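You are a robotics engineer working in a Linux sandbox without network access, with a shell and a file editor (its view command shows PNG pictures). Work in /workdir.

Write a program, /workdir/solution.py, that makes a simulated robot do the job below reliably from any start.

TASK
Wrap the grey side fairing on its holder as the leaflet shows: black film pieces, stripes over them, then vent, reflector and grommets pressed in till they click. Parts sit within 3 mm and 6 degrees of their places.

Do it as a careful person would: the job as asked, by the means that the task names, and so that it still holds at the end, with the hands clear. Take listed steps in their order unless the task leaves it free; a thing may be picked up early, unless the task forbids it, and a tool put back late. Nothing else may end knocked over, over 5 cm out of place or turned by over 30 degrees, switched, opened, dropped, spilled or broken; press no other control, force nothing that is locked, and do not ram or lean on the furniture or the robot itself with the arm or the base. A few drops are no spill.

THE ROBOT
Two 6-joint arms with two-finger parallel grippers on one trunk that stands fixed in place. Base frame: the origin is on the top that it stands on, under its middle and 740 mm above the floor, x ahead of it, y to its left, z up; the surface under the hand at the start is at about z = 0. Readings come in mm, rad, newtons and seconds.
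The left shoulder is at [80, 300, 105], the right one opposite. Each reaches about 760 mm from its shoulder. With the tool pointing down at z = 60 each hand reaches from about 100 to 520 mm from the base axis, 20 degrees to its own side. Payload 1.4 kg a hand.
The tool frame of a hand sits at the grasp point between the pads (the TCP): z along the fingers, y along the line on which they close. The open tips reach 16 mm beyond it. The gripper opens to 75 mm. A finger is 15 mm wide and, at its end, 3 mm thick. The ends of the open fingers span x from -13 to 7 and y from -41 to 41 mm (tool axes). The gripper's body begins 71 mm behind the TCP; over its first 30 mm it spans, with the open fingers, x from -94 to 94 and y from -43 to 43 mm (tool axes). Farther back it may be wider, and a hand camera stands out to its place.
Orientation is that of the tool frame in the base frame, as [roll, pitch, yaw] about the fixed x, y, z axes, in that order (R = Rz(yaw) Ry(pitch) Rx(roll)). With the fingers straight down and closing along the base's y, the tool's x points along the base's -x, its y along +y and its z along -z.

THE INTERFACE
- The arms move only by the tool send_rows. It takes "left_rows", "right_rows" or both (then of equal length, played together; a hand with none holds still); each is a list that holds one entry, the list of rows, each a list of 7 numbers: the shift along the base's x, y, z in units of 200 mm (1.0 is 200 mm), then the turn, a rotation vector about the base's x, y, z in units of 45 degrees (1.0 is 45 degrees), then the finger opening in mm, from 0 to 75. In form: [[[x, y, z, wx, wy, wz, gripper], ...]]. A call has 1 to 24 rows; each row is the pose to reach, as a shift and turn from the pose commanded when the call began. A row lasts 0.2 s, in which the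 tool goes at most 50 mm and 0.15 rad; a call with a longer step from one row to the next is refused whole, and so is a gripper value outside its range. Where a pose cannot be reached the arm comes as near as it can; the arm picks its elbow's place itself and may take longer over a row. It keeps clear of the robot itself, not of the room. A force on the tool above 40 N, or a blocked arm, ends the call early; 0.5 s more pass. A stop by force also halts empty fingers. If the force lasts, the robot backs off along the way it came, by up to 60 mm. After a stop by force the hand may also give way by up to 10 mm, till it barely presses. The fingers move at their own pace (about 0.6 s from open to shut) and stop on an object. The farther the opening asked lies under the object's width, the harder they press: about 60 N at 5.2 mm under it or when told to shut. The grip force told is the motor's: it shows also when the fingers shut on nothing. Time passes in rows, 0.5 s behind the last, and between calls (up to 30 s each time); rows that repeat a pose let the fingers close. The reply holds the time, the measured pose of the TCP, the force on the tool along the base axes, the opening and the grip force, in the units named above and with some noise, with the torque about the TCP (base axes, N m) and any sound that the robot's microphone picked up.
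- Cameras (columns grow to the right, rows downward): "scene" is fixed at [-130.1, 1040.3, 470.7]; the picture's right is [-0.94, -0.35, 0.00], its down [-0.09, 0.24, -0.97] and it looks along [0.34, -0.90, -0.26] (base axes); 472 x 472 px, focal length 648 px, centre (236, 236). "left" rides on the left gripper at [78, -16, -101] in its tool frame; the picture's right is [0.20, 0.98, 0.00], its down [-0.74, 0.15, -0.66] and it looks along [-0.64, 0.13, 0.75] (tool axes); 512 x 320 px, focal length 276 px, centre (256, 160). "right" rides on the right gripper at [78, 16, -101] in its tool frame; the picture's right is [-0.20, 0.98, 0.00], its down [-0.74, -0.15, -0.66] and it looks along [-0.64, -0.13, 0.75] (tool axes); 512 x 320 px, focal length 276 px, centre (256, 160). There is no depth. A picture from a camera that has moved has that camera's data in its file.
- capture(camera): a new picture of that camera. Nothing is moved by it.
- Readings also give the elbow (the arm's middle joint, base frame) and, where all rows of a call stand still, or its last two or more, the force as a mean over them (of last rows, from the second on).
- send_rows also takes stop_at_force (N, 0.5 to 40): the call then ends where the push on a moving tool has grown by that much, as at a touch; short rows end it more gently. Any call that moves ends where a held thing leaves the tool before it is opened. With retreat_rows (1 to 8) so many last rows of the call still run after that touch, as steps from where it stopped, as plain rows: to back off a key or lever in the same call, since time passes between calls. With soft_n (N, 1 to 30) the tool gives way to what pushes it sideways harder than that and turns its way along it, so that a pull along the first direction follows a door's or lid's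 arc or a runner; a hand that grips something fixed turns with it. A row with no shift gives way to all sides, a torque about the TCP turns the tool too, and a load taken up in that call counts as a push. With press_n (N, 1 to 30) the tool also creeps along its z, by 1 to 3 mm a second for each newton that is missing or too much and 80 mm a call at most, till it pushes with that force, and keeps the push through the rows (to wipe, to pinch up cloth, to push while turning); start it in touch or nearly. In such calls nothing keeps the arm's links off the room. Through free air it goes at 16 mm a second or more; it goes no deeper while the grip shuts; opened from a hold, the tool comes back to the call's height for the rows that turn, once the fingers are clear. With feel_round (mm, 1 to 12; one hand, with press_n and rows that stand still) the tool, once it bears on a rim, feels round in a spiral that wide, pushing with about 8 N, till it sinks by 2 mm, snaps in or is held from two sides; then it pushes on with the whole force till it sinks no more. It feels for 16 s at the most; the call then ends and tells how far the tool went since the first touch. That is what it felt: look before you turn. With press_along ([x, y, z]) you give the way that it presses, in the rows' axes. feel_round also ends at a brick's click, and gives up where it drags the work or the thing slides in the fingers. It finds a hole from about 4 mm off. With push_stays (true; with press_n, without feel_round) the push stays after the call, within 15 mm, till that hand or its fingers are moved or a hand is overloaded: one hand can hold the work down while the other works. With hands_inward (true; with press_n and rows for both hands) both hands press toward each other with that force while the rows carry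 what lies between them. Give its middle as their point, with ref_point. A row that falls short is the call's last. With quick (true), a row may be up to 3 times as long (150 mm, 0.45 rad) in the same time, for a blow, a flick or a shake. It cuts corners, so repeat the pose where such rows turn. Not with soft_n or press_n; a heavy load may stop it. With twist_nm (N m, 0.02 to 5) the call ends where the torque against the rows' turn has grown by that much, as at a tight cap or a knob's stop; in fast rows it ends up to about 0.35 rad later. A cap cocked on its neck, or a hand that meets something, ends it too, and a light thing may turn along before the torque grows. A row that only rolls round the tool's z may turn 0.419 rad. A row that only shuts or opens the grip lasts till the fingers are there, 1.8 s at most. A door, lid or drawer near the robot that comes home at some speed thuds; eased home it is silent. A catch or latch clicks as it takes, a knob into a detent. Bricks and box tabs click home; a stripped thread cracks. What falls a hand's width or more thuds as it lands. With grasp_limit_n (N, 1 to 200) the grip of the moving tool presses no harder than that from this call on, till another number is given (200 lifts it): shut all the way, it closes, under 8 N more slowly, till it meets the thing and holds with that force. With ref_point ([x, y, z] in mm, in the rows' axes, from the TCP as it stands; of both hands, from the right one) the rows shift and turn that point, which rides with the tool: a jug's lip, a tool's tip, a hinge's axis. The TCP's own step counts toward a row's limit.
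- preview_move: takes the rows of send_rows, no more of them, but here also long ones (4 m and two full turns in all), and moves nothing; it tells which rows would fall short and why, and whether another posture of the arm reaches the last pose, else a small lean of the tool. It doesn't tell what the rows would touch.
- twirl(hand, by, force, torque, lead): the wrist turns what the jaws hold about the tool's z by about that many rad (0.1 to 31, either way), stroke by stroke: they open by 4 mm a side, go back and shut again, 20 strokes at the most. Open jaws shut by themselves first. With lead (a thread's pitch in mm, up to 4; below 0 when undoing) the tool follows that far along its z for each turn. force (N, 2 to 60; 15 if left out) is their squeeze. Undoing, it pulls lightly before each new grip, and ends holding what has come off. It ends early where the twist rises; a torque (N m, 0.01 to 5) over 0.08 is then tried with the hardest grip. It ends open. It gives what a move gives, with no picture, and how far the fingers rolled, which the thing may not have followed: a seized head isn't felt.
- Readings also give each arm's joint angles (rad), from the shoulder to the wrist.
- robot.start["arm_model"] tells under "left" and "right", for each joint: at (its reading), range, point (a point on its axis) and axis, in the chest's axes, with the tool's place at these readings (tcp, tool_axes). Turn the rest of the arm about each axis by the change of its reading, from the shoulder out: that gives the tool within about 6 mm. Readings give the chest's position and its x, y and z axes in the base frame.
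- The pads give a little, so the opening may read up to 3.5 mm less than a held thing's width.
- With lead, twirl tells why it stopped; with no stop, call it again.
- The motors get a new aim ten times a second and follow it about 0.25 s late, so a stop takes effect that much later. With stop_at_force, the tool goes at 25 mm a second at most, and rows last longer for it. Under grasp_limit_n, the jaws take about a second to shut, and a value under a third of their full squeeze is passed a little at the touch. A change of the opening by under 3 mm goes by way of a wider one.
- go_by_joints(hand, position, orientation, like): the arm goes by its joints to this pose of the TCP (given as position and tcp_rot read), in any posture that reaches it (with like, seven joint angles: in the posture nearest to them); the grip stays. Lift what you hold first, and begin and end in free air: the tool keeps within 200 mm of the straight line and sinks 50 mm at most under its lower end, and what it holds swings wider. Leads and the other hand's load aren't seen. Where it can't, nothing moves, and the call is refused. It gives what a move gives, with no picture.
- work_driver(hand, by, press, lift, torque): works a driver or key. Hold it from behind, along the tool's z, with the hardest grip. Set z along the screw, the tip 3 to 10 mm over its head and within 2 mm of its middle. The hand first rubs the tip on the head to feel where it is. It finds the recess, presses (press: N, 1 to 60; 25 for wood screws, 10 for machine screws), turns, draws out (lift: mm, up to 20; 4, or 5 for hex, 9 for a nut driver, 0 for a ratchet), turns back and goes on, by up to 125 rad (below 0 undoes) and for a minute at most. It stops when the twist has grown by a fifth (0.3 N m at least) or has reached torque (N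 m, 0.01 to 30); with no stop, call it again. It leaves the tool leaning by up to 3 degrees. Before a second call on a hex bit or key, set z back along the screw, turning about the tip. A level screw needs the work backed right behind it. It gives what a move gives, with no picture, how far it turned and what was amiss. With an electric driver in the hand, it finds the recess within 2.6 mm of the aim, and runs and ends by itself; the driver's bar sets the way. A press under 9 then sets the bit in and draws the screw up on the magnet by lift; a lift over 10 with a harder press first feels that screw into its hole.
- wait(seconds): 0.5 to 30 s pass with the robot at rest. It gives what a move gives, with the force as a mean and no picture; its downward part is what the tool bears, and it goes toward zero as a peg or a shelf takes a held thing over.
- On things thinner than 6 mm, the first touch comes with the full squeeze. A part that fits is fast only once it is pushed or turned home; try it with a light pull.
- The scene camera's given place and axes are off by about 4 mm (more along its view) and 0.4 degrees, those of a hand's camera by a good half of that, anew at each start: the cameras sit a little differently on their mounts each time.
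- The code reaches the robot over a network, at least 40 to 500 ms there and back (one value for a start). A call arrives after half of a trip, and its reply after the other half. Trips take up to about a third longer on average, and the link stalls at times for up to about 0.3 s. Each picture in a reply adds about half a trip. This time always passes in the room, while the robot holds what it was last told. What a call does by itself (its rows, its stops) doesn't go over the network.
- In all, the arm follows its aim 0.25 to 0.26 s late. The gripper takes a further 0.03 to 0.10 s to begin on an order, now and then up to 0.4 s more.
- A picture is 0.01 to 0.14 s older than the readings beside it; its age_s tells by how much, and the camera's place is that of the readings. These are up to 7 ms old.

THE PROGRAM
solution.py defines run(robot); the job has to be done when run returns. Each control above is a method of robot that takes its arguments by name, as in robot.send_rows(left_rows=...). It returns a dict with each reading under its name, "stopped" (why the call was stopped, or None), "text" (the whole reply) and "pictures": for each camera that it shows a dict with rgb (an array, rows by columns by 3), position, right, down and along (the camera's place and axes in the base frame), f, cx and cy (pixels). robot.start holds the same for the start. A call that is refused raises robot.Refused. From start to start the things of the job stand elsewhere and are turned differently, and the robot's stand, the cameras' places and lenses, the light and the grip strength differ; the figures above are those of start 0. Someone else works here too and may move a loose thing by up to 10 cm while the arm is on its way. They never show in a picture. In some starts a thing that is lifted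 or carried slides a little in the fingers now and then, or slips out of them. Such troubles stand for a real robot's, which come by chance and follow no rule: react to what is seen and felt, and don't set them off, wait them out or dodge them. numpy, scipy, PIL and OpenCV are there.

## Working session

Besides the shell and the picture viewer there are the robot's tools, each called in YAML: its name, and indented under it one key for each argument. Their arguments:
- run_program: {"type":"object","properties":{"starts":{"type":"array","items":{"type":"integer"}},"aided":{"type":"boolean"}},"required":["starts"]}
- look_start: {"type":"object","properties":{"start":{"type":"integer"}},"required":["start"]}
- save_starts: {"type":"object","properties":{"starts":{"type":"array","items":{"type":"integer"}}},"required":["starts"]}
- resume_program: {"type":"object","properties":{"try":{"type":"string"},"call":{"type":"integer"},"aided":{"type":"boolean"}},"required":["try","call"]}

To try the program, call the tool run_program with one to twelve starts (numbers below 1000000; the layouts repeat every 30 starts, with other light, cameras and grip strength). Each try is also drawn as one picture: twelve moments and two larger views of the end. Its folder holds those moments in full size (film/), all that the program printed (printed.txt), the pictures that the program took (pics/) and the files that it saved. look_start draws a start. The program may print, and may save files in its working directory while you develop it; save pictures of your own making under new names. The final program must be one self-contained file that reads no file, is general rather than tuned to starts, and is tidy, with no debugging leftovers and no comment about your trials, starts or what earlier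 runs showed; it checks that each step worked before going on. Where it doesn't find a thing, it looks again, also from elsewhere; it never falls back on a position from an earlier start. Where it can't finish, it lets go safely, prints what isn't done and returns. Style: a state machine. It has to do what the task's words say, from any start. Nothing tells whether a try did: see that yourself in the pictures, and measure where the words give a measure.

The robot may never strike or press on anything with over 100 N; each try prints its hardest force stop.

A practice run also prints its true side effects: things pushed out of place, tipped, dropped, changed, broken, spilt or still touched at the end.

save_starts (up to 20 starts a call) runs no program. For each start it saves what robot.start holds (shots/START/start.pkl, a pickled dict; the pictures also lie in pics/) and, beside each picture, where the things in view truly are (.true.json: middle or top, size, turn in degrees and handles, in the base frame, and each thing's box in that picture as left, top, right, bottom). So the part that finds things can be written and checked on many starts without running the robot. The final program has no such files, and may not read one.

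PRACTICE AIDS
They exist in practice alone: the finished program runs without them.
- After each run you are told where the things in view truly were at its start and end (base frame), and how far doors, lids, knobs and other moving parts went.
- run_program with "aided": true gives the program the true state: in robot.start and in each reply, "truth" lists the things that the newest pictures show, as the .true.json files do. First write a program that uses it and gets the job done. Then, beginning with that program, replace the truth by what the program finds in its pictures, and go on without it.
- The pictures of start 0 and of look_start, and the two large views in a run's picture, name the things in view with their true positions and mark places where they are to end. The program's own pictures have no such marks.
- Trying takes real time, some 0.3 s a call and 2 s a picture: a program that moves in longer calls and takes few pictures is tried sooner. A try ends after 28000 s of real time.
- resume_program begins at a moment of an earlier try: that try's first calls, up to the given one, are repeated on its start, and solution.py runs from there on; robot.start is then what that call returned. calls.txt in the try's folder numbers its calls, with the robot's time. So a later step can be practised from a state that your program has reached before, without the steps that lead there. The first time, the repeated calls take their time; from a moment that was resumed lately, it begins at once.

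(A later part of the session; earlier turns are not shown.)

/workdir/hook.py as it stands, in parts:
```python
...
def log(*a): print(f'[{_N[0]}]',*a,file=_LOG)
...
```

run_program:
  starts: [35,37,44,95,97,155,150,0,5,67,74,60]

```text
start 35: the program ran to its end; ended at 186 s after 86 calls; force stops 0; side effects: wp front is still touched; picture: runs/033_start35/film.png
truly, at the start (base frame, mm): long black film piece middle [414.0, -321.0, 70.0], turned 179.0 degrees; teal vinyl stripe middle [378.0, -477.0, 70.0], turned 179.0 degrees; tapered black film piece middle [398.0, 191.0, 70.0], turned 11.0 degrees; red vinyl stripe middle [330.0, 342.0, 70.0], turned 11.0 degrees; pointed black film piece middle [344.0, 268.0, 70.0], turned 11.0 degrees; short black film piece middle [359.0, -400.0, 70.0], turned 179.0 degrees; black vent grille middle [475.0, 15.0, 19.0], turned -90.0 degrees; orange reflector middle [421.0, 109.0, 10.0], turned -58.0 degrees; rubber grommet middle [540.0, 35.0, 9.0], turned 143.0 degrees; rubber grommet middle [427.0, 19.0, 9.0], turned 96.0 degrees; rubber grommet middle [390.0, -252.0, 9.0], turned 103.0 degrees; liner block middle [413.0, 273.0, 35.0], turned -79.0 degrees; liner block middle [437.0, -394.0, 35.0], turned -91.0 degrees; orange felt squeegee middle [212.0, -309.0, 5.0], turned -84.0 degrees; grey side fairing middle [318.0, -91.0, 27.0], turned -90.0 degrees; fittings board middle [475.0, -80.0, 8.0], turned -90.0 degrees
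truly, at the end (base frame, mm): long black film piece middle [291.0, -78.0, 58.0], turned -103.0 degrees; teal vinyl stripe middle [379.0, -476.0, 70.0], turned 178.0 degrees; tapered black film piece middle [398.0, 191.0, 70.0], turned 11.0 degrees; pointed black film piece middle [344.0, 268.0, 70.0], turned 11.0 degrees; short black film piece middle [361.0, -400.0, 70.0], turned 178.0 degrees; black vent grille middle [475.0, 15.0, 19.0], turned -90.0 degrees; orange reflector middle [421.0, 109.0, 10.0], turned -58.0 degrees; rubber grommet middle [540.0, 35.0, 9.0], turned 143.0 degrees; rubber grommet middle [427.0, 19.0, 9.0], turned 96.0 degrees; rubber grommet middle [390.0, -252.0, 9.0], turned 103.0 degrees; grey side fairing middle [317.0, -91.0, 27.0], turned -90.0 degrees; orange felt squeegee middle [212.0, -309.0, 5.0], turned -84.0 degrees; fittings board middle [475.0, -80.0, 8.0], turned -90.0 degrees; liner block middle [439.0, -395.0, 35.0], turned -92.0 degrees; liner block middle [413.0, 273.0, 35.0], turned -79.0 degrees; side fairing leaflet middle [669.0, -80.0, 133.0], turned -90.0 degrees
DEV CRASH

start 37: the program ran to its end; ended at 148 s after 83 calls; force stops 0; side effects: wp front is still touched; picture: runs/033_start37/film.png
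truly, at the start (base frame, mm): long black film piece middle [424.0, -469.0, 70.0], turned -178.0 degrees; teal vinyl stripe middle [399.0, -628.0, 70.0], turned -178.0 degrees; tapered black film piece middle [409.0, 34.0, 70.0], turned -8.0 degrees; red vinyl stripe middle [395.0, 196.0, 70.0], turned -8.0 degrees; pointed black film piece middle [385.0, 118.0, 70.0], turned -8.0 degrees; short black film piece middle [374.0, -552.0, 70.0], turned -178.0 degrees; rubber grommet middle [324.0, -55.0, 9.0], turned -87.0 degrees; rubber grommet middle [236.0, -619.0, 9.0], turned -32.0 degrees; rubber grommet middle [535.0, -220.0, 9.0], turned 40.0 degrees; orange felt squeegee middle [146.0, -462.0, 5.0], turned -124.0 degrees; liner block middle [450.0, 102.0, 35.0], turned -98.0 degrees; cross screwdriver middle [300.0, 478.0, 15.0], turned 0.0 degrees; liner block middle [452.0, -542.0, 35.0], turned -88.0 degrees; stepped side panel middle [394.0, -720.0, 64.0], turned -90.0 degrees; slotted rack middle [385.0, -765.0, 9.0], turned -90.0 degrees; smoked windscreen middle [405.0, 605.0, 28.0], turned -90.0 degrees
truly, at the end (base frame, mm): long black film piece middle [284.0, -217.0, 57.0], turned -99.0 degrees; teal vinyl stripe middle [400.0, -627.0, 70.0], turned -179.0 degrees; tapered black film piece middle [409.0, 34.0, 70.0], turned -8.0 degrees; red vinyl stripe middle [395.0, 196.0, 70.0], turned -8.0 degrees; pointed black film piece middle [385.0, 118.0, 70.0], turned -8.0 degrees; short black film piece middle [377.0, -551.0, 70.0], turned -179.0 degrees; black vent grille middle [204.0, -28.0, 10.0], turned -113.0 degrees; orange reflector middle [541.0, -348.0, 10.0], turned 128.0 degrees; rubber grommet middle [324.0, -55.0, 9.0], turned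 -87.0 degrees; rubber grommet middle [236.0, -619.0, 9.0], turned -32.0 degrees; rubber grommet middle [535.0, -220.0, 9.0], turned 40.0 degrees; grey side fairing middle [317.0, -242.0, 27.0], turned -90.0 degrees; orange felt squeegee middle [146.0, -462.0, 5.0], turned -124.0 degrees; fittings board middle [475.0, -230.0, 8.0], turned -90.0 degrees; liner block middle [456.0, -543.0, 35.0], turned -89.0 degrees; liner block middle [450.0, 102.0, 35.0], turned -98.0 degrees
DEV CRASH

start 44: the program ran to its end; ended at 165 s after 86 calls; force stops 0; side effects: wp front is still touched; picture: runs/033_start44/film.png
truly, at the start (base frame, mm): long black film piece middle [402.0, -257.0, 70.0], turned 178.0 degrees; teal vinyl stripe middle [365.0, -412.0, 70.0], turned 178.0 degrees; tapered black film piece middle [380.0, 236.0, 70.0], turned -13.0 degrees; red vinyl stripe middle [380.0, 398.0, 70.0], turned -13.0 degrees; pointed black film piece middle [365.0, 321.0, 70.0], turned -13.0 degrees; short black film piece middle [346.0, -336.0, 70.0], turned 178.0 degrees; black vent grille middle [525.0, -13.0, 10.0], turned 93.0 degrees; orange reflector middle [538.0, 114.0, 10.0], turned 80.0 degrees; rubber grommet middle [537.0, -161.0, 9.0], turned 155.0 degrees; rubber grommet middle [403.0, 137.0, 9.0], turned 83.0 degrees; rubber grommet middle [538.0, -113.0, 9.0], turned 156.0 degrees; liner block middle [426.0, 301.0, 35.0], turned -103.0 degrees; liner block middle [424.0, -330.0, 35.0], turned -92.0 degrees; orange felt squeegee middle [259.0, -367.0, 5.0], turned -77.0 degrees; stepped side panel middle [394.0, -520.0, 64.0], turned -90.0 degrees; stepped side panel middle [394.0, -565.0, 64.0], turned -90.0 degrees
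truly, at the end (base frame, mm): long black film piece middle [290.0, -20.0, 57.0], turned -106.0 degrees; tapered black film piece middle [380.0, 236.0, 70.0], turned -13.0 degrees; red vinyl stripe middle [380.0, 398.0, 70.0], turned -13.0 degrees; pointed black film piece middle [365.0, 321.0, 70.0], turned -13.0 degrees; black vent grille middle [525.0, -13.0, 10.0], turned 93.0 degrees; orange reflector middle [538.0, 114.0, 10.0], turned 80.0 degrees; rubber grommet middle [537.0, -161.0, 9.0], turned 155.0 degrees; rubber grommet middle [403.0, 137.0, 9.0], turned 83.0 degrees; rubber grommet middle [538.0, -113.0, 9.0], turned 156.0 degrees; grey side fairing middle [317.0, -42.0, 27.0], turned -90.0 degrees; fittings board middle [475.0, -30.0, 8.0], turned -90.0 degrees; orange felt squeegee middle [259.0, -367.0, 5.0], turned -77.0 degrees; liner block middle [428.0, -330.0, 35.0], turned -93.0 degrees; liner block middle [426.0, 301.0, 35.0], turned -103.0 degrees; side fairing leaflet middle [672.0, 34.0, 133.0], turned -90.0 degrees; stepped side panel middle [394.0, -520.0, 64.0], turned -90.0 degrees
DEV CRASH

start 95: the program ran to its end; ended at 653 s after 245 calls; force stops 0; side effects: none; picture: runs/033_start95/film.png
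truly, at the start (base frame, mm): long black film piece middle [414.0, -321.0, 70.0], turned 179.0 degrees; teal vinyl stripe middle [378.0, -477.0, 70.0], turned 179.0 degrees; tapered black film piece middle [398.0, 191.0, 70.0], turned 11.0 degrees; red vinyl stripe middle [330.0, 342.0, 70.0], turned 11.0 degrees; pointed black film piece middle [344.0, 268.0, 70.0], turned 11.0 degrees; short black film piece middle [359.0, -400.0, 70.0], turned 179.0 degrees; black vent grille middle [475.0, 15.0, 19.0], turned -90.0 degrees; orange reflector middle [421.0, 109.0, 10.0], turned -58.0 degrees; rubber grommet middle [390.0, -252.0, 9.0], turned 103.0 degrees; liner block middle [413.0, 273.0, 35.0], turned -79.0 degrees; liner block middle [437.0, -394.0, 35.0], turned -91.0 degrees; orange felt squeegee middle [212.0, -309.0, 5.0], turned -84.0 degrees; grey side fairing middle [318.0, -91.0, 27.0], turned -90.0 degrees; fittings board middle [475.0, -80.0, 8.0], turned -90.0 degrees; stepped side panel middle [394.0, -570.0, 64.0], turned -90.0 degrees; stepped side panel middle [394.0, -615.0, 64.0], turned -90.0 degrees
truly, at the end (base frame, mm): long black film piece middle [281.0, -78.0, 35.0], turned -91.0 degrees; tapered black film piece middle [353.0, -86.0, 37.0], turned -88.0 degrees; pointed black film piece middle [344.0, 268.0, 70.0], turned 11.0 degrees; short black film piece middle [360.0, -400.0, 70.0], turned 178.0 degrees; black vent grille middle [475.0, 15.0, 19.0], turned -90.0 degrees; orange reflector middle [421.0, 109.0, 10.0], turned -58.0 degrees; rubber grommet middle [540.0, 35.0, 9.0], turned 143.0 degrees; rubber grommet middle [427.0, 19.0, 9.0], turned 96.0 degrees; grey side fairing middle [317.0, -90.0, 27.0], turned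 -90.0 degrees; fittings board middle [475.0, -80.0, 8.0], turned -90.0 degrees; orange felt squeegee middle [212.0, -309.0, 5.0], turned -84.0 degrees; liner block middle [413.0, 273.0, 35.0], turned -79.0 degrees; liner block middle [438.0, -394.0, 35.0], turned -92.0 degrees; side fairing leaflet middle [669.0, -80.0, 133.0], turned -90.0 degrees; stepped side panel middle [394.0, -570.0, 64.0], turned -90.0 degrees

start 97: the program ran to its end; ended at 653 s after 282 calls; force stops 0; side effects: wp nose is still touched; picture: runs/033_start97/film.png
truly, at the start (base frame, mm): long black film piece middle [424.0, -469.0, 70.0], turned -178.0 degrees; teal vinyl stripe middle [399.0, -628.0, 70.0], turned -178.0 degrees; tapered black film piece middle [409.0, 34.0, 70.0], turned -8.0 degrees; red vinyl stripe middle [395.0, 196.0, 70.0], turned -8.0 degrees; pointed black film piece middle [385.0, 118.0, 70.0], turned -8.0 degrees; short black film piece middle [374.0, -552.0, 70.0], turned -178.0 degrees; black vent grille middle [204.0, -28.0, 10.0], turned -113.0 degrees; orange reflector middle [541.0, -348.0, 10.0], turned 128.0 degrees; rubber grommet middle [324.0, -55.0, 9.0], turned -87.0 degrees; rubber grommet middle [236.0, -619.0, 9.0], turned -32.0 degrees; rubber grommet middle [535.0, -220.0, 9.0], turned 40.0 degrees; orange felt squeegee middle [146.0, -462.0, 5.0], turned -124.0 degrees; liner block middle [450.0, 102.0, 35.0], turned -98.0 degrees; cross screwdriver middle [300.0, 478.0, 15.0], turned 0.0 degrees; liner block middle [452.0, -542.0, 35.0], turned -88.0 degrees; stepped side panel middle [394.0, -720.0, 64.0], turned -90.0 degrees
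truly, at the end (base frame, mm): long black film piece middle [281.0, -227.0, 35.0], turned -90.0 degrees; teal vinyl stripe middle [399.0, -627.0, 70.0], turned -178.0 degrees; tapered black film piece middle [355.0, -237.0, 36.0], turned -90.0 degrees; red vinyl stripe middle [398.0, 194.0, 70.0], turned -8.0 degrees; pointed black film piece middle [318.0, -146.0, 77.0], turned -91.0 degrees; short black film piece middle [375.0, -551.0, 70.0], turned -178.0 degrees; black vent grille middle [204.0, -28.0, 10.0], turned -113.0 degrees; orange reflector middle [541.0, -348.0, 10.0], turned 128.0 degrees; rubber grommet middle [324.0, -55.0, 9.0], turned -87.0 degrees; rubber grommet middle [535.0, -220.0, 9.0], turned 40.0 degrees; grey side fairing middle [317.0, -240.0, 27.0], turned -90.0 degrees; fittings board middle [475.0, -230.0, 8.0], turned -90.0 degrees; liner block middle [453.0, 102.0, 35.0], turned -98.0 degrees; liner block middle [453.0, -542.0, 35.0], turned -88.0 degrees; orange felt squeegee middle [146.0, -462.0, 5.0], turned -124.0 degrees; side fairing leaflet middle [669.0, -230.0, 133.0], turned -90.0 degrees

start 155: the program ran to its end; ended at 657 s after 257 calls; force stops 0; side effects: none; picture: runs/033_start155/film.png
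truly, at the start (base frame, mm): long black film piece middle [414.0, -321.0, 70.0], turned 179.0 degrees; teal vinyl stripe middle [378.0, -477.0, 70.0], turned 179.0 degrees; tapered black film piece middle [398.0, 191.0, 70.0], turned 11.0 degrees; red vinyl stripe middle [330.0, 342.0, 70.0], turned 11.0 degrees; pointed black film piece middle [344.0, 268.0, 70.0], turned 11.0 degrees; short black film piece middle [359.0, -400.0, 70.0], turned 179.0 degrees; black vent grille middle [475.0, 15.0, 19.0], turned -90.0 degrees; orange reflector middle [421.0, 109.0, 10.0], turned -58.0 degrees; rubber grommet middle [540.0, 35.0, 9.0], turned 143.0 degrees; rubber grommet middle [427.0, 19.0, 9.0], turned 96.0 degrees; rubber grommet middle [390.0, -252.0, 9.0], turned 103.0 degrees; liner block middle [413.0, 273.0, 35.0], turned -79.0 degrees; liner block middle [437.0, -394.0, 35.0], turned -91.0 degrees; orange felt squeegee middle [212.0, -309.0, 5.0], turned -84.0 degrees; grey side fairing middle [318.0, -91.0, 27.0], turned -90.0 degrees; fittings board middle [475.0, -80.0, 8.0], turned -90.0 degrees
truly, at the end (base frame, mm): long black film piece middle [281.0, -79.0, 35.0], turned -91.0 degrees; teal vinyl stripe middle [379.0, -477.0, 70.0], turned 178.0 degrees; tapered black film piece middle [356.0, -86.0, 35.0], turned -90.0 degrees; red vinyl stripe middle [327.0, 336.0, 70.0], turned 14.0 degrees; pointed black film piece middle [345.0, 262.0, 70.0], turned 14.0 degrees; black vent grille middle [475.0, 15.0, 19.0], turned -90.0 degrees; orange reflector middle [421.0, 109.0, 10.0], turned -58.0 degrees; rubber grommet middle [540.0, 35.0, 9.0], turned 143.0 degrees; rubber grommet middle [427.0, 19.0, 9.0], turned 96.0 degrees; rubber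 grommet middle [390.0, -252.0, 9.0], turned 103.0 degrees; grey side fairing middle [317.0, -91.0, 27.0], turned -90.0 degrees; fittings board middle [475.0, -80.0, 8.0], turned -90.0 degrees; liner block middle [413.0, 270.0, 35.0], turned -76.0 degrees; orange felt squeegee middle [212.0, -309.0, 5.0], turned -84.0 degrees; liner block middle [439.0, -395.0, 35.0], turned -92.0 degrees; side fairing leaflet middle [669.0, -80.0, 133.0], turned -90.0 degrees

start 150: the program ran to its end; ended at 556 s after 224 calls; force stops 0; side effects: wp back is still touched; picture: runs/033_start150/film.png
truly, at the start (base frame, mm): long black film piece middle [366.0, -440.0, 70.0], turned -175.0 degrees; teal vinyl stripe middle [350.0, -600.0, 70.0], turned -175.0 degrees; tapered black film piece middle [260.0, 109.0, 70.0], turned -12.0 degrees; red vinyl stripe middle [256.0, 271.0, 70.0], turned -12.0 degrees; pointed black film piece middle [242.0, 194.0, 70.0], turned -12.0 degrees; short black film piece middle [321.0, -525.0, 70.0], turned -175.0 degrees; black vent grille middle [477.0, -164.0, 10.0], turned -94.0 degrees; orange reflector middle [436.0, -359.0, 10.0], turned -151.0 degrees; rubber grommet middle [488.0, -302.0, 9.0], turned -144.0 degrees; rubber grommet middle [378.0, -189.0, 9.0], turned 175.0 degrees; rubber grommet middle [444.0, 72.0, 9.0], turned 175.0 degrees; liner block middle [305.0, 174.0, 35.0], turned -102.0 degrees; orange felt squeegee middle [95.0, -416.0, 5.0], turned -88.0 degrees; liner block middle [399.0, -511.0, 35.0], turned -85.0 degrees; stepped side panel middle [344.0, -670.0, 64.0], turned -90.0 degrees; stepped side panel middle [344.0, -715.0, 64.0], turned -90.0 degrees
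truly, at the end (base frame, mm): long black film piece middle [237.0, -212.0, 42.0], turned -99.0 degrees; teal vinyl stripe middle [351.0, -599.0, 70.0], turned -175.0 degrees; tapered black film piece middle [323.0, -150.0, 62.0], turned -80.0 degrees; pointed black film piece middle [243.0, 193.0, 70.0], turned -12.0 degrees; short black film piece middle [323.0, -524.0, 70.0], turned -175.0 degrees; black vent grille middle [477.0, -164.0, 10.0], turned -94.0 degrees; orange reflector middle [436.0, -359.0, 10.0], turned -151.0 degrees; rubber grommet middle [488.0, -302.0, 9.0], turned -144.0 degrees; rubber grommet middle [378.0, -189.0, 9.0], turned 175.0 degrees; rubber grommet middle [444.0, 72.0, 9.0], turned 175.0 degrees; grey side fairing middle [273.0, -230.0, 36.0], turned -98.0 degrees; fittings board middle [425.0, -180.0, 8.0], turned -90.0 degrees; liner block middle [305.0, 174.0, 35.0], turned -102.0 degrees; liner block middle [401.0, -511.0, 35.0], turned -85.0 degrees; orange felt squeegee middle [95.0, -416.0, 5.0], turned -88.0 degrees; side fairing leaflet middle [619.0, -180.0, 133.0], turned -90.0 degrees
DEV CRASH

start 0: the program ran to its end; ended at 598 s after 410 calls; force stops 0; side effects: none; picture: runs/033_start0/film.png
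truly, at the start (base frame, mm): long black film piece middle [366.0, -440.0, 70.0], turned -175.0 degrees; teal vinyl stripe middle [350.0, -600.0, 70.0], turned -175.0 degrees; tapered black film piece middle [260.0, 109.0, 70.0], turned -12.0 degrees; red vinyl stripe middle [256.0, 271.0, 70.0], turned -12.0 degrees; pointed black film piece middle [242.0, 194.0, 70.0], turned -12.0 degrees; short black film piece middle [321.0, -525.0, 70.0], turned -175.0 degrees; black vent grille middle [477.0, -164.0, 10.0], turned -94.0 degrees; rubber grommet middle [488.0, -302.0, 9.0], turned -144.0 degrees; rubber grommet middle [378.0, -189.0, 9.0], turned 175.0 degrees; liner block middle [305.0, 174.0, 35.0], turned -102.0 degrees; orange felt squeegee middle [95.0, -416.0, 5.0], turned -88.0 degrees; liner block middle [399.0, -511.0, 35.0], turned -85.0 degrees; stepped side panel middle [344.0, -670.0, 64.0], turned -90.0 degrees; stepped side panel middle [344.0, -715.0, 64.0], turned -90.0 degrees; slotted rack middle [335.0, -715.0, 9.0], turned -90.0 degrees; teal header sign middle [335.0, -760.0, 40.0], turned 0.0 degrees
truly, at the end (base frame, mm): long black film piece middle [366.0, -440.0, 70.0], turned -175.0 degrees; teal vinyl stripe middle [350.0, -600.0, 70.0], turned -175.0 degrees; tapered black film piece middle [260.0, 109.0, 70.0], turned -12.0 degrees; red vinyl stripe middle [256.0, 271.0, 70.0], turned -12.0 degrees; pointed black film piece middle [242.0, 194.0, 70.0], turned -12.0 degrees; short black film piece middle [321.0, -525.0, 70.0], turned -175.0 degrees; black vent grille middle [270.0, -169.0, 46.0], turned -90.0 degrees; orange reflector middle [270.0, -218.0, 43.0], turned -135.0 degrees; rubber grommet middle [336.0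, -220.0, 25.0], turned 125.0 degrees; rubber grommet middle [278.0, -313.0, 25.0], turned -88.0 degrees; rubber grommet middle [199.0, -138.0, 25.0], turned -154.0 degrees; liner block middle [399.0, -511.0, 35.0], turned -85.0 degrees; liner block middle [305.0, 174.0, 35.0], turned -102.0 degrees; grey side fairing middle [267.0, -191.0, 27.0], turned -90.0 degrees; fittings board middle [425.0, -180.0, 8.0], turned -90.0 degrees; orange felt squeegee middle [95.0, -416.0, 5.0], turned -88.0 degrees

start 5: the program ran to its end; ended at 618 s after 408 calls; force stops 0; side effects: none; picture: runs/033_start5/film.png
truly, at the start (base frame, mm): long black film piece middle [414.0, -321.0, 70.0], turned 179.0 degrees; teal vinyl stripe middle [378.0, -477.0, 70.0], turned 179.0 degrees; tapered black film piece middle [398.0, 191.0, 70.0], turned 11.0 degrees; red vinyl stripe middle [330.0, 342.0, 70.0], turned 11.0 degrees; pointed black film piece middle [344.0, 268.0, 70.0], turned 11.0 degrees; short black film piece middle [359.0, -400.0, 70.0], turned 179.0 degrees; black vent grille middle [475.0, 15.0, 19.0], turned -90.0 degrees; orange reflector middle [421.0, 109.0, 10.0], turned -58.0 degrees; rubber grommet middle [540.0, 35.0, 9.0], turned 143.0 degrees; rubber grommet middle [427.0, 19.0, 9.0], turned 96.0 degrees; rubber grommet middle [390.0, -252.0, 9.0], turned 103.0 degrees; liner block middle [413.0, 273.0, 35.0], turned -79.0 degrees; liner block middle [437.0, -394.0, 35.0], turned -91.0 degrees; orange felt squeegee middle [212.0, -309.0, 5.0], turned -84.0 degrees; grey side fairing middle [318.0, -91.0, 27.0], turned -90.0 degrees; fittings board middle [475.0, -80.0, 8.0], turned -90.0 degrees
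truly, at the end (base frame, mm): long black film piece middle [414.0, -321.0, 70.0], turned 179.0 degrees; teal vinyl stripe middle [378.0, -477.0, 70.0], turned 179.0 degrees; tapered black film piece middle [398.0, 191.0, 70.0], turned 11.0 degrees; red vinyl stripe middle [330.0, 342.0, 70.0], turned 11.0 degrees; pointed black film piece middle [344.0, 268.0, 70.0], turned 11.0 degrees; short black film piece middle [359.0, -400.0, 70.0], turned 179.0 degrees; black vent grille middle [320.0, -70.0, 45.0], turned -90.0 degrees; orange reflector middle [320.0, -119.0, 43.0], turned 93.0 degrees; rubber grommet middle [540.0, 35.0, 9.0], turned 143.0 degrees; rubber grommet middle [327.0, -214.0, 25.0], turned -172.0 degrees; liner block middle [437.0, -394.0, 35.0], turned -91.0 degrees; grey side fairing middle [317.0, -92.0, 27.0], turned -90.0 degrees; fittings board middle [475.0, -80.0, 8.0], turned -90.0 degrees; liner block middle [413.0, 273.0, 35.0], turned -79.0 degrees; stepped side panel middle [394.0, -570.0, 64.0], turned -90.0 degrees; side fairing leaflet middle [669.0, -80.0, 133.0], turned -90.0 degrees
DEV CRASH

start 67: the program ran to its end; ended at 659 s after 433 calls; force stops 0; side effects: none; picture: runs/033_start67/film.png
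truly, at the start (base frame, mm): long black film piece middle [424.0, -469.0, 70.0], turned -178.0 degrees; teal vinyl stripe middle [399.0, -628.0, 70.0], turned -178.0 degrees; tapered black film piece middle [409.0, 34.0, 70.0], turned -8.0 degrees; red vinyl stripe middle [395.0, 196.0, 70.0], turned -8.0 degrees; short black film piece middle [374.0, -552.0, 70.0], turned -178.0 degrees; black vent grille middle [204.0, -28.0, 10.0], turned -113.0 degrees; orange reflector middle [541.0, -348.0, 10.0], turned 128.0 degrees; rubber grommet middle [324.0, -55.0, 9.0], turned -87.0 degrees; rubber grommet middle [236.0, -619.0, 9.0], turned -32.0 degrees; rubber grommet middle [535.0, -220.0, 9.0], turned 40.0 degrees; orange felt squeegee middle [146.0, -462.0, 5.0], turned -124.0 degrees; liner block middle [450.0, 102.0, 35.0], turned -98.0 degrees; cross screwdriver middle [300.0, 478.0, 15.0], turned 0.0 degrees; liner block middle [452.0, -542.0, 35.0], turned -88.0 degrees; stepped side panel middle [394.0, -720.0, 64.0], turned -90.0 degrees; slotted rack middle [385.0, -765.0, 9.0], turned -90.0 degrees
truly, at the end (base frame, mm): long black film piece middle [424.0, -469.0, 70.0], turned -178.0 degrees; tapered black film piece middle [409.0, 34.0, 70.0], turned -8.0 degrees; red vinyl stripe middle [395.0, 196.0, 70.0], turned -8.0 degrees; pointed black film piece middle [385.0, 118.0, 70.0], turned -8.0 degrees; short black film piece middle [374.0, -552.0, 70.0], turned -178.0 degrees; black vent grille middle [320.0, -220.0, 45.0], turned -91.0 degrees; orange reflector middle [319.0, -269.0, 43.0], turned -143.0 degrees; rubber grommet middle [249.0, -189.0, 26.0], turned 180.0 degrees; rubber grommet middle [327.0, -364.0, 25.0], turned -118.0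 degrees; grey side fairing middle [317.0, -242.0, 27.0], turned -90.0 degrees; fittings board middle [475.0, -230.0, 8.0], turned -90.0 degrees; orange felt squeegee middle [146.0, -462.0, 5.0], turned -124.0 degrees; liner block middle [450.0, 103.0, 35.0], turned -98.0 degrees; liner block middle [452.0, -542.0, 35.0], turned -88.0 degrees; side fairing leaflet middle [669.0, -230.0, 133.0], turned -90.0 degrees

start 74: the program ran to its end; ended at 51 s after 29 calls; force stops 0; side effects: none; picture: runs/033_start74/film.png
truly, at the start (base frame, mm): long black film piece middle [402.0, -257.0, 70.0], turned 178.0 degrees; teal vinyl stripe middle [365.0, -412.0, 70.0], turned 178.0 degrees; tapered black film piece middle [380.0, 236.0, 70.0], turned -13.0 degrees; red vinyl stripe middle [380.0, 398.0, 70.0], turned -13.0 degrees; pointed black film piece middle [365.0, 321.0, 70.0], turned -13.0 degrees; short black film piece middle [346.0, -336.0, 70.0], turned 178.0 degrees; black vent grille middle [525.0, -13.0, 10.0], turned 93.0 degrees; orange reflector middle [538.0, 114.0, 10.0], turned 80.0 degrees; rubber grommet middle [537.0, -161.0, 9.0], turned 155.0 degrees; rubber grommet middle [403.0, 137.0, 9.0], turned 83.0 degrees; rubber grommet middle [538.0, -113.0, 9.0], turned 156.0 degrees; liner block middle [426.0, 301.0, 35.0], turned -103.0 degrees; liner block middle [424.0, -330.0, 35.0], turned -92.0 degrees; orange felt squeegee middle [259.0, -367.0, 5.0], turned -77.0 degrees; stepped side panel middle [394.0, -520.0, 64.0], turned -90.0 degrees; stepped side panel middle [394.0, -565.0, 64.0], turned -90.0 degrees
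truly, at the end (base frame, mm): long black film piece middle [402.0, -257.0, 70.0], turned 178.0 degrees; teal vinyl stripe middle [365.0, -412.0, 70.0], turned 178.0 degrees; tapered black film piece middle [380.0, 236.0, 70.0], turned -13.0 degrees; red vinyl stripe middle [380.0, 398.0, 70.0], turned -13.0 degrees; pointed black film piece middle [365.0, 321.0, 70.0], turned -13.0 degrees; short black film piece middle [346.0, -336.0, 70.0], turned 178.0 degrees; black vent grille middle [525.0, -13.0, 10.0], turned 93.0 degrees; orange reflector middle [538.0, 114.0, 10.0], turned 80.0 degrees; rubber grommet middle [537.0, -161.0, 9.0], turned 155.0 degrees; rubber grommet middle [403.0, 137.0, 9.0], turned 83.0 degrees; rubber grommet middle [538.0, -113.0, 9.0], turned 156.0 degrees; grey side fairing middle [318.0, -41.0, 27.0], turned -90.0 degrees; liner block middle [426.0, 301.0, 35.0], turned -103.0 degrees; fittings board middle [475.0, -30.0, 8.0], turned -90.0 degrees; liner block middle [424.0, -330.0, 35.0], turned -92.0 degrees; orange felt squeegee middle [259.0, -367.0, 5.0], turned -77.0 degrees
DEV CRASH

start 60: the program ran to its end; ended at 236 s after 156 calls; force stops 0; side effects: none; picture: runs/033_start60/film.png
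truly, at the start (base frame, mm): long black film piece middle [366.0, -440.0, 70.0], turned -175.0 degrees; teal vinyl stripe middle [350.0, -600.0, 70.0], turned -175.0 degrees; tapered black film piece middle [260.0, 109.0, 70.0], turned -12.0 degrees; red vinyl stripe middle [256.0, 271.0, 70.0], turned -12.0 degrees; pointed black film piece middle [242.0, 194.0, 70.0], turned -12.0 degrees; short black film piece middle [321.0, -525.0, 70.0], turned -175.0 degrees; black vent grille middle [477.0, -164.0, 10.0], turned -94.0 degrees; orange reflector middle [436.0, -359.0, 10.0], turned -151.0 degrees; rubber grommet middle [488.0, -302.0, 9.0], turned -144.0 degrees; rubber grommet middle [378.0, -189.0, 9.0], turned 175.0 degrees; rubber grommet middle [444.0, 72.0, 9.0], turned 175.0 degrees; liner block middle [305.0, 174.0, 35.0], turned -102.0 degrees; liner block middle [399.0, -511.0, 35.0], turned -85.0 degrees; stepped side panel middle [344.0, -670.0, 64.0], turned -90.0 degrees; stepped side panel middle [344.0, -715.0, 64.0], turned -90.0 degrees; slotted rack middle [335.0, -715.0, 9.0], turned -90.0 degrees
truly, at the end (base frame, mm): long black film piece middle [366.0, -440.0, 70.0], turned -175.0 degrees; teal vinyl stripe middle [350.0, -600.0, 70.0], turned -175.0 degrees; tapered black film piece middle [260.0, 109.0, 70.0], turned -12.0 degrees; red vinyl stripe middle [256.0, 271.0, 70.0], turned -12.0 degrees; pointed black film piece middle [242.0, 194.0, 70.0], turned -12.0 degrees; short black film piece middle [321.0, -525.0, 70.0], turned -175.0 degrees; black vent grille middle [270.0, -168.0, 45.0], turned -90.0 degrees; orange reflector middle [436.0, -359.0, 10.0], turned -151.0 degrees; rubber grommet middle [488.0, -302.0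, 9.0], turned -144.0 degrees; rubber grommet middle [378.0, -189.0, 9.0], turned 175.0 degrees; rubber grommet middle [444.0, 72.0, 9.0], turned 175.0 degrees; liner block middle [399.0, -511.0, 35.0], turned -85.0 degrees; fittings board middle [425.0, -180.0, 8.0], turned -90.0 degrees; grey side fairing middle [267.0, -190.0, 27.0], turned -90.0 degrees; side fairing leaflet middle [619.0, -180.0, 133.0], turned -90.0 degrees; liner block middle [305.0, 174.0, 35.0], turned -102.0 degrees
DEV CRASH
```

```bash
cd /workdir; cat > t_probe.py <<'E'
import re,sys
for run in sys.argv[1:]:
    print('==',run); line=''
    for l in open(f'runs/{run}/log.txt'):
        n=[float(x) for x in re.findall(r'-?\d+\.?\d*',l.split('] ',1)[-1])]
        if 'STATE insert' in l: print(line); line=l.split()[3]+': '
        elif '] probe' in l: line+='(%.1f,%.1f|%.0f%s) '%(n[2],n[3],n[4],'S' if 'snap' in l else '')
        elif '] push' in l: line+='P%d/%.0f/%.1f%s '%(-n[0],n[3],n[6],'S' if 'snap' in l else '')
        elif 'STATE press' in l: line+='TOP '
        elif 'heard: ' in l and 'snap' not in l: line+=l.split('heard: ')[1].strip()[:10]+' '
        elif 'Trouble:' in l or 'Error' in l: line+=l.strip()
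    print(line)
E
python3 t_probe.py 033_start{0,5,67,60,74}
```

```text
== 033_start0

vent: (3.6,0.9|-0) (1.4,-3.0|4) (0.5,-1.2|4) (1.1,-2.4|4) (1.4,-0.8|4) (1.6,-0.5|4) (-0.7,1.0|4) (2.4,-0.3|4) (2.9,0.9|0) (-2.1,0.8|3) (-0.3,-1.2|4) (-0.3,-0.9|4) (-0.3,0.9|3) P4/3/2.5 P6/7/0.5 P8/9/0.2 P10/11/-0.0 P12/13/-0.2 TOP P4/4/13.3 P6/6/13.1 P8/8/12.9 P10/10/12.7 P12/13/12.4 P15/15/12.1 P18/20/11.7 P22/21/10.7 
reflector: (-2.0,-1.6|7) (1.3,0.2|7) (-2.1,-0.8|7) (-0.5,-1.9|7) (0.3,-2.6|7) (-1.4,-1.0|7) (-0.6,0.2|7) (0.7,1.4|2) (-1.8,0.2|7) (0.6,-1.3|7) (0.1,0.1|2) P4/5/2.0 P6/7/2.2 P8/8/2.0 P10/12/1.8 P12/13/1.7 TOP 
grommet: (-1.6,-1.6|5) (1.1,-1.6|6) (0.2,1.3|0) (-2.0,-0.7|6) (-1.6,0.8|6) (0.2,-1.5|6) (0.3,1.4|5) (-0.4,1.6|4) (1.7,1.6|0) (-1.2,-0.5|5) (0.7,1.2|-0) P4/4/-1.5 P6/6/-1.9 P8/9/-2.4 P10/8/-2.9 P12/12/-3.9S pop TOP 
grommet: (-1.2,0.3|1S) 
grommet: (-0.4,1.0|4) (0.9,-0.1|7) (-0.6,-1.7|7) (-1.5,-0.1|2) P4/6/1.8 P6/6/1.7 P8/9/1.5 P10/10/1.3 P12/11/1.1 TOP 
== 033_start5

vent: (3.2,-0.3|6) (2.9,-2.0|6) (2.5,-0.3|6) (2.1,-1.9|6) (2.4,0.9|6) (3.0,0.8|6) (0.1,0.4|1) (2.0,-1.2|6) (4.2,2.0|6) (-0.7,0.4|0) (1.5,-0.2|2) P4/2/-0.8 P6/5/-1.4 P8/8/-1.7 P10/10/-2.0 P12/12/-2.0 TOP 
reflector: (-1.5,-0.5|6) (1.7,0.0|6) (-2.8,1.0|6) (-0.5,-1.6|6) (2.1,-1.7|6) (-0.9,-0.4|6) (0.4,-0.6|6) (0.8,1.9|6) (-1.7,0.1|6) (-0.2,-0.7|6) (-1.2,-0.4|6) (-0.3,0.7|6) (0.8,-1.0|6) (0.5,0.4|6) (-1.1,-2.2|6) (2.2,-0.1|6) (0.1,0.9|6) (-2.4,2.2|6) (0.8,0.8|6) (1.0,-3.1|6) (-2.7,-0.2|6) (-1.0,2.3|0) P4/3/-1.2 P6/8/-1.6 P8/8/-1.8 P10/11/-2.1 P12/12/-2.4 TOP P4/3/8.5S 
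grommet: (-0.9,-0.7|1) (0.8,-1.1|4) (0.7,0.7|1) (-2.7,-0.5|4) (-1.4,0.8|-0) (-0.4,-1.9|6) (0.2,1.2|0) (0.2,0.9|-0) (2.9,1.6|6) (-0.5,-0.9|5) (-1.5,0.7|0) P4/4/-0.5 P6/4/-0.8S pop TOP P4/4/7.6S <run_path>.Trouble: the grommet is no longer where it was
== 033_start67

vent: (-0.3,0.2|7) (-0.2,0.1|7) (3.4,0.2|8) (-0.1,-0.9|5) (0.0,-1.5|5) (-1.3,-0.1|4) (-1.3,0.4|4) (1.4,0.5|5) (-2.3,-0.7|3) (1.2,1.8|7) (0.2,0.3|5) (-1.0,-0.0|4) (-0.4,-0.5|4) (1.8,-1.1|4) (2.0,1.7|6) (0.3,2.4|6) (0.1,-2.0|6) (-1.5,2.4|6) (-2.6,-0.9|4) (1.3,2.1|6) (1.7,-0.6|5) (-1.3,1.3|6) (-1.5,-2.9|6) (-1.9,-0.3|0) TOP 
reflector: (0.9,0.5|-0) (0.4,-1.1|6) (-2.0,-1.9|6) (-0.9,-2.0|6) (-1.9,1.1|6) (0.4,-0.1|0) (-0.2,2.7|6) (2.5,1.3|6) (-1.3,-0.5|6) (1.1,-2.2|6) (-0.0,0.3|6) (0.5,-0.5|0) TOP 
grommet: (1.6,0.7|9) (1.2,-1.6|9) (0.1,-0.3|9) (0.7,-0.4|9) (0.7,0.4|9) (1.4,0.6|9) (-1.3,1.9|9) (1.9,0.5|9) (1.7,2.8|2) (-3.1,2.3|7) (-0.3,0.5|9) (1.1,0.0|9) (-1.5,-1.1|9) (0.3,-0.8|9) (-0.2,2.6|9) (-2.0,1.5|9) (2.4,2.4|2) TOP 
grommet: (-0.5,-1.0|2) TOP 
== 033_start60

vent: (0.4,-0.9|1) (-0.8,-1.0|0) (0.6,1.3|6) (0.9,-0.8|0) (-0.5,-2.0|6) (-3.9,2.4|6) (-3.1,2.3|6) (1.0,-0.5|0) (-3.2,-2.7|6) (1.4,-1.1|-0) (-0.0,-1.6|-0) TOP <run_path>.Trouble: the reflector is no longer where it was
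== 033_start74
<run_path>.Trouble: the right camera sees the fairing too badly
```

```bash
cd /workdir && ls && wc -l src/*.py && ls runs | tail -20 && cat lg.sh
```

```text
__pycache__
ba0.py
ba1.pkl
ba1.py
blk.py
build.py
cal3.py
ck.py
cnt
core.py
ed.py
fake.py
fg.py
fing.py
fing2.py
gm.py
hook.py
k0.py
kin1.py
lg.sh
lib.py
mont.py
pics
plan.npy
plan.py
pm.py
prevql.pkl
pv.py
rd.py
replay.py
runs
scene.py
sh.py
shots
shots.py
solution.py
src
src_032
start0
t1.py
t_droop.py
t_parts.py
t_path.py
t_plan.py
t_prev.py
t_prev2.py
t_prev3.py
t_prev4.py
t_probe.py
t_rec.py
t_why.py
t_why2.py
tl.py
v
vis.py
x_all.py
x_look.py
x_mix.py
x_peel.py
x_prev.py
x_stick.py
x_survey.py
zs.py
  145 src/a_head.py
   94 src/b_arm.py
  232 src/c_see.py
  175 src/d_things.py
  424 src/e_robot.py
  173 src/f_find.py
  105 src/g_cell.py
  301 src/h_film.py
  343 src/i_part.py
   34 src/j_job.py
 2026 total
032_start0
032_start14
032_start30
032_start35
032_start37
032_start5
032_start7
032_start90
033_start0
033_start150
033_start155
033_start35
033_start37
033_start44
033_start5
033_start60
033_start67
033_start74
033_start95
033_start97
#!/bin/bash
# lg.sh RUN from-call [pattern to drop]
awk -v a=${2:-0} '/^\[[0-9]+\]/{n=substr($1,2)+0} n>=a' runs/$1/log.txt | grep -v -E "${3:- fit }|^  File|^    |STATE (next|begin)|^$|cpu" | cut -c1-${W:-170}
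```

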